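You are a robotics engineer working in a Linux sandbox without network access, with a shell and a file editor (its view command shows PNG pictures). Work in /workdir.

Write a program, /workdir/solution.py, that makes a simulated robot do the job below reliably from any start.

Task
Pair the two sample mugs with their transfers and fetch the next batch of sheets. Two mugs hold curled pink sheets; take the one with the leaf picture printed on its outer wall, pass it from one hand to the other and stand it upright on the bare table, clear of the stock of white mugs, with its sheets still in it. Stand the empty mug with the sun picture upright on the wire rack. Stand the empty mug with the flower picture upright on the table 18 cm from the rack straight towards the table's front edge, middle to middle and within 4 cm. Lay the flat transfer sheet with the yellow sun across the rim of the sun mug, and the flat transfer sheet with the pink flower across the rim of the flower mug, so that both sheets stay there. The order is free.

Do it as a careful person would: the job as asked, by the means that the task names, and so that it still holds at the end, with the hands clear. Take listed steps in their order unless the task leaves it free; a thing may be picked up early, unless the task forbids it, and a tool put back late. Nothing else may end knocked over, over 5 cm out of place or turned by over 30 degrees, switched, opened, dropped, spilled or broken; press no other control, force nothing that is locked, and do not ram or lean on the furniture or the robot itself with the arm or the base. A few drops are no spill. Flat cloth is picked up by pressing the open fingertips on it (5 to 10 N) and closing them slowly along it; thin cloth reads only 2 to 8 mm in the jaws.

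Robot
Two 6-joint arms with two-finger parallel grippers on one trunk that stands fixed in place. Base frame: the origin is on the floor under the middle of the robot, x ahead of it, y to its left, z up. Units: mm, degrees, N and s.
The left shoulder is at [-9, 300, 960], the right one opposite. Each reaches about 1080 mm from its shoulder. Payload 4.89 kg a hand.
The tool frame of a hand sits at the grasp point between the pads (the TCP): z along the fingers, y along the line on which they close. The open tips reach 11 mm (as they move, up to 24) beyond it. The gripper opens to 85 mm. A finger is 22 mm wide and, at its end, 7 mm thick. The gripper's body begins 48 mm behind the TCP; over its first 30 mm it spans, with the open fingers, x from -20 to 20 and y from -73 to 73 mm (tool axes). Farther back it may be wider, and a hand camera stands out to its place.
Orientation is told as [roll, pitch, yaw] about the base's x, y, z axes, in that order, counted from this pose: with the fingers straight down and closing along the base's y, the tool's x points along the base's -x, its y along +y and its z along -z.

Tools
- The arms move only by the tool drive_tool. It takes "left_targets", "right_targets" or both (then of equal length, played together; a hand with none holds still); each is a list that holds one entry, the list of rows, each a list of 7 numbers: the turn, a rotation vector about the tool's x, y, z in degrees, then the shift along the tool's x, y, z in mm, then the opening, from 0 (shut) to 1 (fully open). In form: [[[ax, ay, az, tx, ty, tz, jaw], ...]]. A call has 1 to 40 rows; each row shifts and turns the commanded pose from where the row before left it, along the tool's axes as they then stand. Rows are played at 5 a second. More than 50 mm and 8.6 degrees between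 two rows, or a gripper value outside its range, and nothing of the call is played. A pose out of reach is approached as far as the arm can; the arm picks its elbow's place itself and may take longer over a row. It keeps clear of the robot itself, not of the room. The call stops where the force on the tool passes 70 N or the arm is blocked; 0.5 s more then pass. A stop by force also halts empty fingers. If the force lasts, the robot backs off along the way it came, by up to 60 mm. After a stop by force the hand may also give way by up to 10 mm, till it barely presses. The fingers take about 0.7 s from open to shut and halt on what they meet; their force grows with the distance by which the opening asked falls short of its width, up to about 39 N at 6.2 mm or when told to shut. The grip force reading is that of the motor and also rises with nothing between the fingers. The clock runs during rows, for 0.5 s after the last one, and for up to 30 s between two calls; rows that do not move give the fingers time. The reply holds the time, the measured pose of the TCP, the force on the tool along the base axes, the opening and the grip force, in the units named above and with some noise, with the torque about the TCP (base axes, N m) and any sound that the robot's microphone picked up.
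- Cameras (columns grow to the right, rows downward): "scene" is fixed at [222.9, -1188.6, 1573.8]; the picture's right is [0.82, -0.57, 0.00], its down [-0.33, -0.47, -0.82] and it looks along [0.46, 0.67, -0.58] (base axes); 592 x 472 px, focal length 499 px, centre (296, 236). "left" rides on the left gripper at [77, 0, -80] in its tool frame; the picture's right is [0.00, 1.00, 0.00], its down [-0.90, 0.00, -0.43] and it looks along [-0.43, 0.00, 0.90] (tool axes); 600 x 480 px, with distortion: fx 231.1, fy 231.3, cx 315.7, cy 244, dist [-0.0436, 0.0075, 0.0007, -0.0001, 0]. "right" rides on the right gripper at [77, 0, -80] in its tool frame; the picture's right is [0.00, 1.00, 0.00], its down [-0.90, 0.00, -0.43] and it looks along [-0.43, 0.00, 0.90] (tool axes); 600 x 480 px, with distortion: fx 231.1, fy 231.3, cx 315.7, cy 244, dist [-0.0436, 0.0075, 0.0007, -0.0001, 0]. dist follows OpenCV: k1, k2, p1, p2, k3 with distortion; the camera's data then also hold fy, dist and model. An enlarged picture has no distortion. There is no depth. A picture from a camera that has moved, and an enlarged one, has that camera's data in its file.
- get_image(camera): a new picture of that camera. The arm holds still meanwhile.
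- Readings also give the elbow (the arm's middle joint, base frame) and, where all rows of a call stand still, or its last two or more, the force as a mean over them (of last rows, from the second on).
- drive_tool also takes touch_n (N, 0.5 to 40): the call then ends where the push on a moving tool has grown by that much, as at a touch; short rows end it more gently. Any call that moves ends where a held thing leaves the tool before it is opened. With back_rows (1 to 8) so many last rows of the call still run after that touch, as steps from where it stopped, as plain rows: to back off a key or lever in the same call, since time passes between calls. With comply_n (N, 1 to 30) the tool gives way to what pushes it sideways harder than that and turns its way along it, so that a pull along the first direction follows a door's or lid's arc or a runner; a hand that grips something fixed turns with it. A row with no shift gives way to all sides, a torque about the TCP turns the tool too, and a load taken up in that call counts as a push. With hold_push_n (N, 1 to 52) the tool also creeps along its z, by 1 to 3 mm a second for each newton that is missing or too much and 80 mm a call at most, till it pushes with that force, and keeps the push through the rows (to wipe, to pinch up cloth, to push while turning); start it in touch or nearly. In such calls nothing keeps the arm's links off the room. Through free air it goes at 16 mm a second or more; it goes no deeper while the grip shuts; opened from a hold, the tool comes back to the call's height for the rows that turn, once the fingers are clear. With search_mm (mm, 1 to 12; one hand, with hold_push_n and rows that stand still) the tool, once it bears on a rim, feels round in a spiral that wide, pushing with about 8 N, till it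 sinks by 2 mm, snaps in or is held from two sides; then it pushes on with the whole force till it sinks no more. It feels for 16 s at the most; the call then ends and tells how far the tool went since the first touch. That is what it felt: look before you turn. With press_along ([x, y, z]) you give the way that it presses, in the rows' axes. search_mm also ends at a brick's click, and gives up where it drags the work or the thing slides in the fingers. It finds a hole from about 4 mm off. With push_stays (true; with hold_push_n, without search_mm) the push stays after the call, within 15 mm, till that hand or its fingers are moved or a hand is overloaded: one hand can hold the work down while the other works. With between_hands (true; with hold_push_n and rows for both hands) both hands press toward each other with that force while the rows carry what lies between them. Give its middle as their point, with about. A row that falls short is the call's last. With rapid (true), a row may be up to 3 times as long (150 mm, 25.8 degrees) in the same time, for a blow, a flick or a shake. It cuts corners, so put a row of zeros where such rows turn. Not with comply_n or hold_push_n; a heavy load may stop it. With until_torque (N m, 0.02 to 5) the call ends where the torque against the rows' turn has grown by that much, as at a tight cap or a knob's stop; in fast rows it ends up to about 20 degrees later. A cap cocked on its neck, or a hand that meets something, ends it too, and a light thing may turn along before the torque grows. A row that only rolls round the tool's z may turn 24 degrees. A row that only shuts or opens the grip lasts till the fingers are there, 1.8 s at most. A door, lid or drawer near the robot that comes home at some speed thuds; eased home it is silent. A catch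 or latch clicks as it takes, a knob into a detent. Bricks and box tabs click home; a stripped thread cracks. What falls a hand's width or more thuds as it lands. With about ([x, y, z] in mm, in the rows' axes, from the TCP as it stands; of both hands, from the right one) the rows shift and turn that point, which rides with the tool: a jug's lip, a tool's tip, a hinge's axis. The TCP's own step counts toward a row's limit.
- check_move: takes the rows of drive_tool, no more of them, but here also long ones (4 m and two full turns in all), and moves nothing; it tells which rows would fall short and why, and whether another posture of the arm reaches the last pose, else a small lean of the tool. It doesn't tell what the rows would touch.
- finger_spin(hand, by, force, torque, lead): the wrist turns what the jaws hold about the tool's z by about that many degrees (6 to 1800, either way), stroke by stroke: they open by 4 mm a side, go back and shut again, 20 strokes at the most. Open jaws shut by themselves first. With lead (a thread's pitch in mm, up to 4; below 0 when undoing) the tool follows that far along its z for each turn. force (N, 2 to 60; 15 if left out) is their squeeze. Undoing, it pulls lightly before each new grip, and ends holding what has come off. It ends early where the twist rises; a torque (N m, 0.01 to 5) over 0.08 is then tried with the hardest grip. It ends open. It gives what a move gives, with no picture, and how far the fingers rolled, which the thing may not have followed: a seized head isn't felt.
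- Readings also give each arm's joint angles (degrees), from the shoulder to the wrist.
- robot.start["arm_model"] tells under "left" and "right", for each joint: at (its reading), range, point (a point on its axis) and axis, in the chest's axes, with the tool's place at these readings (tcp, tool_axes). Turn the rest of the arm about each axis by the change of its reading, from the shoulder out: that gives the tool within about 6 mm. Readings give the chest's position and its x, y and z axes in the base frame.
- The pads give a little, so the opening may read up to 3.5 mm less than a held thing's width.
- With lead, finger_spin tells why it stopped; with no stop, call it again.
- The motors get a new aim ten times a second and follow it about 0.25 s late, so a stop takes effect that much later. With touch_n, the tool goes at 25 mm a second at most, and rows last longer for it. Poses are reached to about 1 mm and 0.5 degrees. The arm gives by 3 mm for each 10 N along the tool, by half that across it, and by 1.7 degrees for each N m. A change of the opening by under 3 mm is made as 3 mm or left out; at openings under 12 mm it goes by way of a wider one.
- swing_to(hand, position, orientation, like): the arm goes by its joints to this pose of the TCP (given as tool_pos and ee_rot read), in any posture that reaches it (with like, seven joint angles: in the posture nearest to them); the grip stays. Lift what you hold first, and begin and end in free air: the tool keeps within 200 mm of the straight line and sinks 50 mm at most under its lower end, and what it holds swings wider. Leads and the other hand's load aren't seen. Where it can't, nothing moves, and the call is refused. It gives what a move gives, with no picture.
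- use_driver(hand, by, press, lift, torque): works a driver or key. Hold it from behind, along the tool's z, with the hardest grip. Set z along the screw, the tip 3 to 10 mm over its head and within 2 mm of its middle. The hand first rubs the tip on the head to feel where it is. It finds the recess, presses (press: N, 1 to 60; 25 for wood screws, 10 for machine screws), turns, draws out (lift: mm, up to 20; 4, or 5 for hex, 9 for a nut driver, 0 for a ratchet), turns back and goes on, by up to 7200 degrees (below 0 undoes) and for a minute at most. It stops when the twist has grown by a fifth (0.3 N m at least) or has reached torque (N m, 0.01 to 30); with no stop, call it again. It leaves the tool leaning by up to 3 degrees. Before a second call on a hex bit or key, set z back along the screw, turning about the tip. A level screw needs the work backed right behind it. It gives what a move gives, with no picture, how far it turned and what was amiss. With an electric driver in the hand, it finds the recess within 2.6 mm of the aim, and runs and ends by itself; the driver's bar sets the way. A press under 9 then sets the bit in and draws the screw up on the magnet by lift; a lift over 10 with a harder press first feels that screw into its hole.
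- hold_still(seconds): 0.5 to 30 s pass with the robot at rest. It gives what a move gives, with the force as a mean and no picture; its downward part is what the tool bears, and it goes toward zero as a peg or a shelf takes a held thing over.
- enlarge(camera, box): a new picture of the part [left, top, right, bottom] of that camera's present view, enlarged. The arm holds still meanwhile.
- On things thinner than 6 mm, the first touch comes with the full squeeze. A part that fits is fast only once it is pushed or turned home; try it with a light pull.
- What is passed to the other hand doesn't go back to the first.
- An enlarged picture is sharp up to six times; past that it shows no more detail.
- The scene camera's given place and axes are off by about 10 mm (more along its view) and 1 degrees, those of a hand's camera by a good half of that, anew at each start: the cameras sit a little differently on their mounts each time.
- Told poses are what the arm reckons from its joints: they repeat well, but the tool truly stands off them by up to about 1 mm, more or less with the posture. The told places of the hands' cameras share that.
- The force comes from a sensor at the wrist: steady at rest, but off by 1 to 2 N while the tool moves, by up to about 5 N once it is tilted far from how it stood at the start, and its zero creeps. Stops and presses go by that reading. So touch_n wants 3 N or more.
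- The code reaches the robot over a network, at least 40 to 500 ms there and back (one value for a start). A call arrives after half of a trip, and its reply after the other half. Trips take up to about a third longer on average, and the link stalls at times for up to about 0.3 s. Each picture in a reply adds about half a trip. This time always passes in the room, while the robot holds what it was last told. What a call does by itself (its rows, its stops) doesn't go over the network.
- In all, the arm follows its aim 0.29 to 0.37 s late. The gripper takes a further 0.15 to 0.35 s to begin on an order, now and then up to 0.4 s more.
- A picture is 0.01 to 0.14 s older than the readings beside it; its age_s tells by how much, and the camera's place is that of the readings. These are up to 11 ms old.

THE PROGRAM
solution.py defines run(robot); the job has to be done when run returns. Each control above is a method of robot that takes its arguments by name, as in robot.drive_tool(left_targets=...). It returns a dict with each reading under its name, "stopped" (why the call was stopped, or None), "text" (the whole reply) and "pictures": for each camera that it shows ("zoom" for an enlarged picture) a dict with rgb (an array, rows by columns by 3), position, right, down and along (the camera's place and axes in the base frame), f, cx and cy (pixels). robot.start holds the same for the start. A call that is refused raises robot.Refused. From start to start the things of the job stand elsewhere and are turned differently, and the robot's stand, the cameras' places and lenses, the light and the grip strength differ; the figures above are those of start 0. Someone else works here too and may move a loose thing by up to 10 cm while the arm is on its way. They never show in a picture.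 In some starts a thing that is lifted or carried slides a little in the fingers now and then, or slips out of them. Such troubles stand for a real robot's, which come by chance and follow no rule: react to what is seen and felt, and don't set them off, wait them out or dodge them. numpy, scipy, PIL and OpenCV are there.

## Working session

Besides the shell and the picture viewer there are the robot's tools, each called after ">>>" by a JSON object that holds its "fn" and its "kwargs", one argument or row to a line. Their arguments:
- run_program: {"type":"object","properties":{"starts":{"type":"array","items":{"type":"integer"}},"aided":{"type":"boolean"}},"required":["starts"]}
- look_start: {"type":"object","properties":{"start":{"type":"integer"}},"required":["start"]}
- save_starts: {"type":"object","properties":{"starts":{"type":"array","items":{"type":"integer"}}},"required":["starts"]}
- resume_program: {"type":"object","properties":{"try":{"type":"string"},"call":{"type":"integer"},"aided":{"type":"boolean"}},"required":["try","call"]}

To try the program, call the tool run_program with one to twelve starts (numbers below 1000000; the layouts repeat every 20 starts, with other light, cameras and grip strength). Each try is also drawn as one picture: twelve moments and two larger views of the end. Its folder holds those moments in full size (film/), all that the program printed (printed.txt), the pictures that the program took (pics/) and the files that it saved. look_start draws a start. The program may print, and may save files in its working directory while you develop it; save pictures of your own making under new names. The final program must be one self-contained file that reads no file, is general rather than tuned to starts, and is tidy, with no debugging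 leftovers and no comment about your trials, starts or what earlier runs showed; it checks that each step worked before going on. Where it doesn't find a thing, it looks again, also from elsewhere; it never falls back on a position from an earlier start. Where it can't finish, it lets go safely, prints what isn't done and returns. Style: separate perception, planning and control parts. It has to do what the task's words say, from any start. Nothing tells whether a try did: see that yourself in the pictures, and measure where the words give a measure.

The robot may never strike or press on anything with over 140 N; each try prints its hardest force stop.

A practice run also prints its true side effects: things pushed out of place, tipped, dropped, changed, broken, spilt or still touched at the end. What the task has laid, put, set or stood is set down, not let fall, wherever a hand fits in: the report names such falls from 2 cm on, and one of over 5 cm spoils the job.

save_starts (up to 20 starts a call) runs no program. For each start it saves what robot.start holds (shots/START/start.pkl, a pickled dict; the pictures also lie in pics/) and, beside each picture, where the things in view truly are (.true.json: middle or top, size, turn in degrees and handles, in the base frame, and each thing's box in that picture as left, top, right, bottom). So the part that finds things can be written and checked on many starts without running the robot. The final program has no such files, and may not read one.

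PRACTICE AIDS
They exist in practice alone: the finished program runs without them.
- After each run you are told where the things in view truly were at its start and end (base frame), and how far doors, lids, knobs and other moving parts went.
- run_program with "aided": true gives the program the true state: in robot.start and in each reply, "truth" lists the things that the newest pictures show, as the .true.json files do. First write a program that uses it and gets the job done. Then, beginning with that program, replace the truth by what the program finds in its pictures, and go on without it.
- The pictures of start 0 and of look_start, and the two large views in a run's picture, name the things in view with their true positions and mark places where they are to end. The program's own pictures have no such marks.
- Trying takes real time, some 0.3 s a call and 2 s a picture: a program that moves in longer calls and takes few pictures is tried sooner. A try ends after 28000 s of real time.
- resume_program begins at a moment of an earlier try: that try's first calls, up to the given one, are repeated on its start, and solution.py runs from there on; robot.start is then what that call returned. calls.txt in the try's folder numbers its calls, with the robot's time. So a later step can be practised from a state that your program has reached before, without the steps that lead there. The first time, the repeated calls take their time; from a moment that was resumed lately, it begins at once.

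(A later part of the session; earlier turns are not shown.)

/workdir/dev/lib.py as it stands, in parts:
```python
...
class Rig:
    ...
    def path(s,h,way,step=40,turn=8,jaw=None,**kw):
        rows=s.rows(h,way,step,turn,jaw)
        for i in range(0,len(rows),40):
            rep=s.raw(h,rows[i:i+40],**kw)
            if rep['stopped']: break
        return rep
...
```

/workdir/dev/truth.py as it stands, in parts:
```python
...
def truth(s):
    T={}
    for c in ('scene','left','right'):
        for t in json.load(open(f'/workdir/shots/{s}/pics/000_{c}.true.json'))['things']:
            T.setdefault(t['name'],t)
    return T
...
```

View /workdir/start0/pics/000_scene.png

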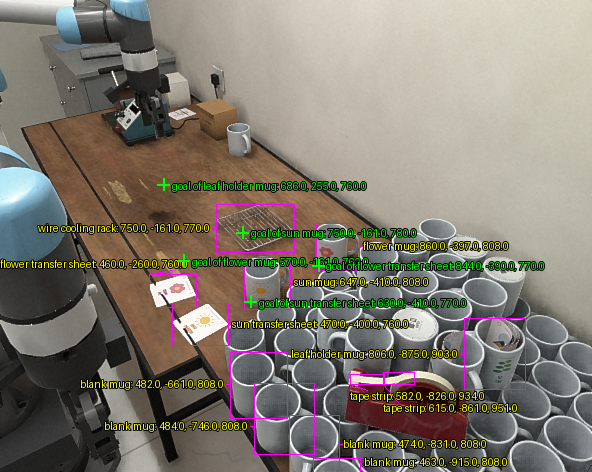

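```bash
cd /workdir && cat dev/t_3.py dev/t_4.py dev/t_5.py; cat dev/truth.py; python3 -c "
import sys;sys.path.insert(0,'dev')
from truth import truth
for k,v in truth(0).items(): print(k,v)
"; ls runs; cat data/011_start46/log.txt | cut -c1-200 | head -70
```

```text
from tl import *
def pinkness(view,mug):
    spokes=towards(np.arange(0.,360.,5.))
    ring=view.colours(mug.rim+RIM_RADIUS*spokes)
    if np.isfinite(ring[:,0]).mean()<0.7: return np.nan
    white=mean_seen(ring)
    mouth=view.colours(mug.rim+np.arange(6.,33.,2.)[:,None,None]*spokes)/white
    mouth=cv2.blur(mouth,(5,3))
    r,g,b=np.moveaxis(mouth,-1,0)
    p=(r-g)/(r+g+0.1); p=np.where((p<0.2)&(b>0.9*g),p,0)[np.isfinite(p)]
    return np.percentile(p,88)
for d in RUNS:
    z,V=run_of(d);sh=shift_of(d)
    S=[v for v in V if v.ctx=='fetch_leaf_mug'][:3]
    mugs=[m for t in(1,2) for m in find_rims(S,Plane((380.,-1250.),(1120.,-420.),z+t*MUG_HEIGHT,2.))]
    P=np.array([[pinkness(v,m) if not behind_mugs(m.rim[None]+0.1*UP,v.eye,[o for o in mugs if o.rim[2]>m.rim[2]+40]).any() else np.nan for v in S] for m in mugs])
    sc=np.nan_to_num(mean_seen(P,1,0.01))
    print(d[-12:],len(mugs),end=' | ')
    for i in np.argsort(-sc)[:5]: print((mugs[i].rim-sh).astype(int),(P[i]*100).round(0),round(mugs[i].strength,2),end='; ')
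    Lv=[v for v in V if v.cam=='left']
    if Lv:
        ms=find_rims(Lv[-1:],Plane.around(Lv[-1].tool.p+60*towards(heading_of(Lv[-1].tool.R[:,2]))-60*UP,60,2.));print('L',ms and round(100*pinkness(Lv[-1],ms[0]),1),end='')
    print()
from tl import *
import pickle
def hs(views, mug, mugs, half=3.0,out=10.5,a0=15,a1=100):
    headings = np.arange(0.0, 360.0, 3.0)
    arc = np.radians(np.arange(a0, a1, 6.0))[:, None]
    bow = mug.rim + towards(headings)[:, None] * (MUG_RADIUS + 31.0 * np.sin(arc)) - UP * (46.0 - 32.0 * np.cos(arc))
    aside = towards(headings + 90.0)[:, None]
    others = [other for other in mugs if 30 < apart(other.rim, mug.rim) < 250]
    ridges = []
    for view in views:
        P=lambda k:view.paleness(bow+k*aside)
        ridge = np.minimum(P(-half),P(half)) - np.maximum(P(-out),P(out))
        ridge[behind_mugs(bow, view.eye, others + [mug])] = np.nan
        ridges.append(ridge.clip(-0.1, 0.35))
    score = ndimage.gaussian_filter1d(mean_seen(np.hstack(ridges), 1, prior=2.0 * len(views)),1.0,mode='wrap')
    near=np.abs(wrap(headings-128))<10;far=np.abs(wrap(headings-128))>20
    return round(score[near].max()*100),round(score[far].max()*100)
D=[]
for d in RUNS:
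    z,V=run_of(d);sh=shift_of(d)
    A=[v for v in V if v.ctx=='fetch_leaf_mug'];S=A[:2]
    mugs=[m for t in(1,2) for m in find_rims(S,Plane((380.,-1250.),(1120.,-420.),z+t*MUG_HEIGHT,2.))]
    m=min(mugs,key=lambda m:np.linalg.norm(m.rim-sh-[816,-838,951]))
    close=[v for v in A if apart(v.eye,m.rim)<30 and v.eye[2]-m.rim[2]>150][-1:]
    m.rim=at_height(fit_rim(close,m.rim),m.rim[2])
    D.append((d,S,close,m,mugs))
for kw in (dict(half=0),dict(half=3),dict(half=4,out=11),dict(half=3,a0=10,a1=70),dict(half=3,out=9.5,a0=10,a1=70)):
    print(kw)
    print(' top ',*[hs(c,m,mugs,**kw) for d,S,c,m,mugs in D])
    print(' all ',*[hs(S+c,m,mugs,**kw) for d,S,c,m,mugs in D])
ims=[]
for d,S,c,m,mugs in D[:8]:
    P=Plane.around(m.rim-20*UP,110,0.75);ims.append(np.nan_to_num(c[0].colours(P.points))[::-1,::-1,::-1].astype(np.uint8))
cv2.imwrite('../v/a.png',mont(ims,4))
from tl import *
def fit_rim(views, guess, search=7.0, height_doubt=1.0, least=35):
    spokes = towards(np.arange(0.0, 360.0, 4.0))
    rim = np.array(guess, float)
    for reach in (search, 4.0, 3.0):
        radii = RIM_RADIUS + np.arange(-reach - 7, reach + 7.1, 0.5)
        eyes, rays = [], []
        for view in views:
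            pale = view.paleness(rim + spokes[:, None] * radii[:, None])
            pale = ndimage.gaussian_filter1d(pale, 2.0)
            crest = pale[:, 10:-10] - 0.5 * (pale[:, :-20] + pale[:, 20:])
            place, height = peak_place(crest[:, 4:-4])
            points = (rim + spokes * (radii[14] + 0.5 * place)[:, None])[height > 0.06]
            eyes += [view.eye] * len(points)
            rays += list(points - view.eye)
        if len(rays) < least:
            return None,len(rays),0
        eyes, rays = np.array(eyes), np.array(rays)
        def misfit(rim):
            hits = eyes + rays * ((rim[2] - eyes[:, 2]) / rays[:, 2])[:, None]
            return np.linalg.norm(hits - rim, axis=1) - RIM_RADIUS
        rim = least_squares(lambda rim: np.r_[misfit(rim), 0.3 * (rim[2] - guess[2]) / height_doubt],rim, loss="soft_l1", f_scale=0.4).x
    return rim,len(rays),(np.abs(misfit(rim)) < 1.0).sum()
for d in RUNS:
    z,V=run_of(d)
    A=[v for v in V if v.ctx=='hand_over'][:2]
    for hid in (1,0):
      if not hid: A[0].mount.hidden=None
      print(d[-12:],hid,end=' ')
      for v in A:
        for sl in (0,8):
            g=v.tool.p+(12-sl)*UP;r,n,k=fit_rim([v],g,height_doubt=20.,least=12)
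            print(None if r is None else (r-v.tool.p-12*UP).round(1),n,k,end=' | ')
      print()
import json,pickle,numpy as np
def truth(s):
    T={}
    for c in ('scene','left','right'):
        for t in json.load(open(f'/workdir/shots/{s}/pics/000_{c}.true.json'))['things']:
            T.setdefault(t['name'],t)
    return T
if __name__=='__main__':
  for n in ['leaf holder mug','sun mug','flower mug','wire cooling rack','sun transfer sheet','flower transfer sheet','work table']:
    print(n)
    for s in range(20):
        T=truth(s)
        t=T.get(n) or T.get(n.replace(' ',''))
        if t is None: print(s,None);continue
        ex=''
        if 'own_corners' in t:
            c=np.array(t['own_corners']);e=c[3]-c[0];ex=(round(np.degrees(np.arctan2(e[1],e[0]))),np.linalg.norm(c[1]-c[0]).round(),np.linalg.norm(c[3]-c[0]).round(),t['top_z'])
        print(s,t.get('centre',t.get('top')),t.get('yaw',''),t.get('size',''),*ex,end=' | ')
    print()
  names=set()
  for s in range(20):
    names|=set(truth(s))
    d=pickle.load(open(f'shots/{s}/start.pkl','rb'))
    print(s,d['left_tool_pos'],d['right_tool_pos'],d['chest position'],d['pictures']['scene']['position'],d['pictures']['scene']['f'],d['pictures']['left']['f'],d['pictures']['left']['rgb'].shape)
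  print(names)
leaf holder mug {'name': 'leaf holder mug', 'centre': [806.0, -875.0, 903.0], 'size': [114.0, 80.0, 96.0], 'yaw': 128.0, 'tilt': 0, 'foot_top_z': [855.0, 951.0], 'handles': [[774.0, -834.0, 905.0]], 'box': [464, 318, 525, 389]}
work table {'name': 'work table', 'top': [686.0, 255.0, 760.0], 'size': [1490.0, 722.0], 'yaw': -90.0}
sun mug {'name': 'sun mug', 'centre': [647.0, -410.0, 808.0], 'size': [114.0, 80.0, 96.0], 'yaw': 0.0, 'tilt': 0, 'foot_top_z': [760.0, 855.0], 'handles': [[699.0, -410.0, 809.0]], 'box': [244, 257, 290, 309]}
cooling rack {'name': 'cooling rack', 'top': [750.0, -161.0, 780.0], 'size': [176.0, 150.0], 'yaw': -90.0}
sun transfer sheet {'name': 'sun transfer sheet', 'centre': [470.0, -400.0, 760.0], 'corners': [[521.0, -439.0, 760.0], [512.0, -351.0, 760.0], [419.0, -361.0, 760.0], [428.0, -449.0, 760.0]], 'top_z': 760.0, 'own_corners': [[419.0, -361.0, 760.0], [428.0, -449.0, 760.0], [521.0, -439.0, 760.0], [512.0, -351.0, 760.0]], 'lies_open': 1.0, 'box': [172, 303, 228, 345]}
flower mug {'name': 'flower mug', 'centre': [860.0, -397.0, 808.0], 'size': [114.0, 80.0, 96.0], 'yaw': -23.0, 'tilt': 0, 'foot_top_z': [760.0, 855.0], 'handles': [[907.0, -417.0, 809.0]], 'box': [316, 223, 359, 270]}
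flower transfer sheet {'name': 'flower transfer sheet', 'centre': [460.0, -260.0, 760.0], 'corners': [[513.0, -223.0, 760.0], [420.0, -210.0, 760.0], [407.0, -297.0, 760.0], [500.0, -310.0, 760.0]], 'top_z': 760.0, 'own_corners': [[420.0, -210.0, 760.0], [407.0, -297.0, 760.0], [500.0, -310.0, 760.0], [513.0, -223.0, 760.0]], 'lies_open': 1.0, 'box': [149, 274, 196, 307]}
wire cooling rack {'name': 'wire cooling rack', 'centre': [750.0, -161.0, 770.0], 'size': [180.0, 155.0, 21.0], 'yaw': -90.0, 'tilt': 0, 'foot_top_z': [760.0, 781.0], 'box': [216, 204, 294, 252]}
blank mug {'name': 'blank mug', 'centre': [484.0, -746.0, 808.0], 'size': [114.0, 80.0, 96.0], 'yaw': -49.0, 'tilt': 0, 'foot_top_z': [760.0, 855.0], 'handles': [[518.0, -785.0, 809.0]], 'box': [254, 383, 314, 454]}
tape strip {'name': 'tape strip', 'centre': [582.0, -826.0, 934.0], 'corners': [[604.0, -841.0, 937.0], [569.0, -803.0, 932.0], [560.0, -811.0, 932.0], [595.0, -849.0, 937.0]], 'top_z': 937.0, 'own_corners': [[569.0, -803.0, 932.0], [560.0, -811.0, 932.0], [595.0, -849.0, 937.0], [604.0, -841.0, 937.0]], 'lies_open': 1.0, 'box': [350, 374, 384, 384]}
002_start0
003_start13
004_start13
005_start13
006_start10
007_start10
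008_start19
009_start0
010_start1
010_start10
010_start2
010_start3
010_start4
010_start8
011_start111
011_start132
011_start153
011_start174
011_start25
011_start46
011_start67
011_start89
1 t=3.7 l p=[559.9, 410.0, 1060.2] r=[75.1, 0.1, -98.1] F=[0.0, -0.8, 0.1] M=[0.03, 0.03, 0.15] w=85.3 g=0.1 
# >>>> survey
2 t=7.8 r p=[560.3, -299.6, 1080.0] r=[0.0, 0.0, 0.0] F=[-0.3, -0.8, 0.1] M=[0.12, -0.05, 0.0] w=85.3 g=0.1 
3 get_image {'camera': 'right'}
4 t=11.3 r p=[559.9, -329.8, 1029.9] r=[0.1, -0.1, 79.8] F=[-0.3, 0.0, 0.4] M=[0.01, -0.05, 0.01] w=85.3 g=0.0 
5 get_image {'camera': 'right'}
6 t=15.0 r p=[770.0, -199.1, 1039.9] r=[-0.3, -10.1, 0.2] F=[0.5, -0.2, 0.3] M=[0.03, 0.05, 0.02] w=85.3 g=0.0 
7 get_image {'camera': 'right'}
8 t=17.9 r p=[679.2, 49.1, 1051.3] r=[0.2, 0.1, -29.8] F=[0.6, -0.2, 0.0] M=[0.02, 0.1, 0.0] w=85.3 g=0.0 
9 get_image {'camera': 'right'}
10 t=21.0 r p=[559.8, -200.2, 1010.3] r=[-0.1, 15.2, -90.2] F=[0.2, 1.6, 1.5] M=[-0.26, 0.04, 0.02] w=85.3 g=0.1 
11 get_image {'camera': 'right'}
12 t=23.8 r p=[479.7, -259.8, 1000.4] r=[0.2, 19.8, -139.9] F=[0.8, 1.6, 1.4] M=[-0.27, 0.14, -0.01] w=85.3 g=0.1 
13 get_image {'camera': 'right'}
# calibrate (759.7, [2.12, 2.06, 3.23, 0.13, -0.35, -0.54])
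# find_front_edge Edge(point=array([ 326.3, -154. ,  759.7]), inward=np.float64(0.11249973656339046))
# find_rack Rectangle(centre=array([ 740. , -108. ,  780.2]), angle=0.0, size=array([152., 177.]))
# find_sheets {'flower': Rectangle(centre=array([ 460.6, -159.8,  759.7]), angle=-7.957417419228495, size=array([94., 88.])), 'sun': Rectangle(centre=array([ 470.7, -299.8,  759.7]), angle=6.086034952
# find_printed ('sun', Mug(rim=array([ 630. , -308. ,  855.2]), strength=0.783645749092102, handle=None), {'sun': 298, 'flower': 0, 'leaf': 0})
# find_handle -3.0
# find_printed ('flower', Mug(rim=array([ 828. , -310. ,  855.2]), strength=0.8140212297439575, handle=None), {'sun': 147, 'flower': 915, 'leaf': 0})
# find_handle -3.0
# find_printed ('leaf', None, None)
# >>>> fetch_leaf_mug
14 t=40.5 r p=[700.0, -760.4, 1099.8] r=[-0.2, 24.9, 169.9] F=[1.0, 0.7, 0.7] M=[-0.11, 0.14, -0.06] w=85.3 g=0.1 
15 get_image {'camera': 'right'}
16 t=42.6 r p=[729.9, -900.0, 1070.4] r=[0.0, 30.2, 160.0] F=[0.8, 0.6, 0.2] M=[-0.09, 0.09, -0.06] w=85.3 g=0.1 
17 get_image {'camera': 'right'}
18 t=44.5 r p=[720.0, -999.8, 1059.6] r=[0.1, 35.1, 152.1] F=[1.0, 0.4, -0.3] M=[-0.09, 0.08, -0.07] w=85.3 g=0.3 
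19 get_image {'camera': 'right'}
# find_printed ('leaf', Mug(rim=array([ 816. , -790. ,  950.7]), strength=0.6746383309364319, handle=None), {'sun': 0, 'flower': 0, 'leaf': 357})
# find_handle 123.0
20 t=55.3 r p=[782.7, -783.8, 1018.0] r=[-17.5, 23.0, 95.5] F=[0.1, -1.2, -0.8] M=[0.07, -0.05, 0.06] w=85.3 g=0.1 
21 t=57.2 r p=[789.7, -760.4, 1014.0] r=[0.0, 27.9, 132.2] F=[0.2, -0.4, -0.7] M=[-0.01, -0.04, 0.0] w=85.3 g=0.1 
22 get_image {'camera': 'right'}
# fit_rim (array([ 817.3, -788.6,  949.9]), 'guess', array([ 816. , -790. ,  950.7]))
23 t=59.5 r p=[816.8, -788.6, 978.5] r=[0.0, 27.8, 132.1] F=[0.4, -0.5, -0.6] M=[-0.01, -0.02, 0.0] w=85.3 g=0.1 
24 get_image {'camera': 'right'}
# fit_rim (array([ 817.1, -788.4,  949.3]), 'guess', array([ 817.3, -788.6,  950.7]))
25 t=62.9 r p=[817.0, -788.8, 939.1] r=[-0.2, 28.3, 131.5] F=[0.2, -0.6, -0.7] M=[0.04, -0.03, 0.02] w=85.3 g=0.0 
26 t=64.4 r p=[817.0, -788.7, 939.2] r=[-0.3, 28.3, 131.5] F=[0.44, -0.44, -0.42] M=[0.01, -0.04, 0.02] w=79.2 g=23.8 
27 t=66.6 r p=[817.8, -789.5, 958.8] r=[-0.3, 28.3, 131.5] F=[0.1, -0.5, -4.6] M=[-0.05, -0.07, -0.01] w=79.2 g=23.9 
28 t=69.1 r p=[815.5, -789.5, 1064.1] r=[0.5, 28.0, 132.3] F=[0.1, -0.9, -4.5] M=[0.04, -0.04, 0.02] w=79.2 g=23.8 
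29 t=77.9 r p=[708.4, -431.4, 1064.8] r=[18.7, 17.1, -102.6] F=[1.0, 1.3, -1.9] M=[-0.19, 0.23, -0.04] w=79.2 g=23.5 
30 t=80.0 r p=[691.0, -375.1, 1065.0] r=[-0.1, 28.4, -143.1] F=[1.3, 2.3, -1.8] M=[-0.35, 0.24, -0.07] w=79.2 g=23.0 
31 t=84.0 r p=[566.4, 41.2, 985.2] r=[-0.6, 28.1, -58.4] F=[-0.2, 0.7, -1.8] M=[-0.19, -0.08, 0.06] w=79.2 g=23.0 
32 t=86.3 r p=[566.2, 40.0, 894.9] r=[0.3, 28.0, -58.0] F=[-0.1, 1.3, -1.4] M=[-0.28, -0.07, 0.09] w=79.2 g=23.7 
# >>>> hand_over
33 get_image {'camera': 'right'}
# fit_rim (None, 'guess', array([566.2,  40. , 906.9]))
# fit_rim (None, 'guess', array([566.2,  40. , 898.9]))
# fit_rim (array([568.4,  37.3, 900.9]), 'guess', array([566.2,  40. , 890.9]))
34 t=87.9 r p=[565.9, 40.2, 881.9] r=[0.3, 28.0, -58.0] F=[0.0, 1.0, -1.1] M=[-0.28, -0.06, 0.06] w=79.2 g=23.1 
35 t=92.8 l p=[517.7, 116.3, 827.6] r=[0.4, 75.1, 122.5] F=[-0.9, -0.3, 1.7] M=[0.2, 0.06, 0.13] w=85.3 g=0.0 
36 get_image {'camera': 'right'}
# fit_rim (array([568.7,  37.8, 887.9]), 'guess', array([566.3,  40.1, 893.5]))
37 t=95.0 l p=[542.7, 80.3, 828.6] r=[0.4, 75.0, 122.5] F=[-0.9, -0.8, 1.8] M=[0.22, 0.08, 0.18] w=85.3 g=0.1 
38 t=98.7 l p=[568.6, 39.2, 829.4] r=[0.4, 75.2, 122.5] F=[-1.3, 3.0, 1.9] M=[0.13, 0.08, -0.04] w=85.3 g=0.0 
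39 t=100.3 l p=[568.4, 39.1, 829.6] r=[-0.3, 75.0, 121.4] F=[-2.6, 2.6, 1.61] M=[0.04, 0.01, -0.1] w=79.2 g=23.5 
40 t=101.8 r p=[566.4, 40.3, 881.8] r=[0.5, 27.9, -57.6] F=[0.93, 0.46, 0.97] M=[-0.32, -0.03, 0.11] w=85.3 g=0.1 
41 t=104.2 r p=[581.6, 16.4, 934.5] r=[0.5, 27.9, -57.6] F=[-0.1, 1.4, 1.8] M=[-0.27, -0.05, 0.08] w=85.3 g=0.0 
42 t=106.5 r p=[519.2, -220.4, 1060.5] r=[-0.1, 20.1, -90.1] F=[0.0, 1.7, 1.6] M=[-0.33, 0.03, 0.04] w=85.3 g=0.0 
# >>>> stand_leaf_mug
43 t=109.8 l p=[677.7, 119.5, 829.0] r=[0.6, 75.1, 139.6] F=[-0.7, -0.9, 1.2] M=[0.12, 0.07, 0.17] w=78.0 g=21.7 
44 t=112.2 l p=[785.2, 201.2, 829.9] r=[0.1, 75.0, 151.3] F=[0.0, -1.5, 0.4] M=[0.07, 0.02, 0.2] w=78.0 g=21.4 
45 t=116.1 l p=[785.1, 201.5, 798.4] r=[0.2, 75.0, 151.3] F=[0.1, -0.8, 1.4] M=[0.1, 0.17, 0.09] w=78.0 g=21.4 ["stopped in row 17 (left hand): the force on the tool changed by as much as was asked; t
46 t=118.6 l p=[785.6, 201.5, 798.4] r=[0.1, 75.0, 151.3] F=[-0.36, -0.86, 0.56] M=[0.11, 0.16, 0.11] w=84.8 g=0.1 
47 t=121.3 l p=[732.9, 230.0, 798.4] r=[0.1, 75.0, 151.2] F=[0.0, -1.7, 0.6] M=[0.14, 0.07, 0.22] w=84.8 g=0.2 
48 t=123.3 l p=[732.9, 229.6, 918.8] r=[0.2, 74.9, 151.4] F=[0.5, 0.3, 0.7] M=[0.01, 0.11, -0.06] w=84.8 g=0.1 
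49 get_image {'camera': 'left'}
```

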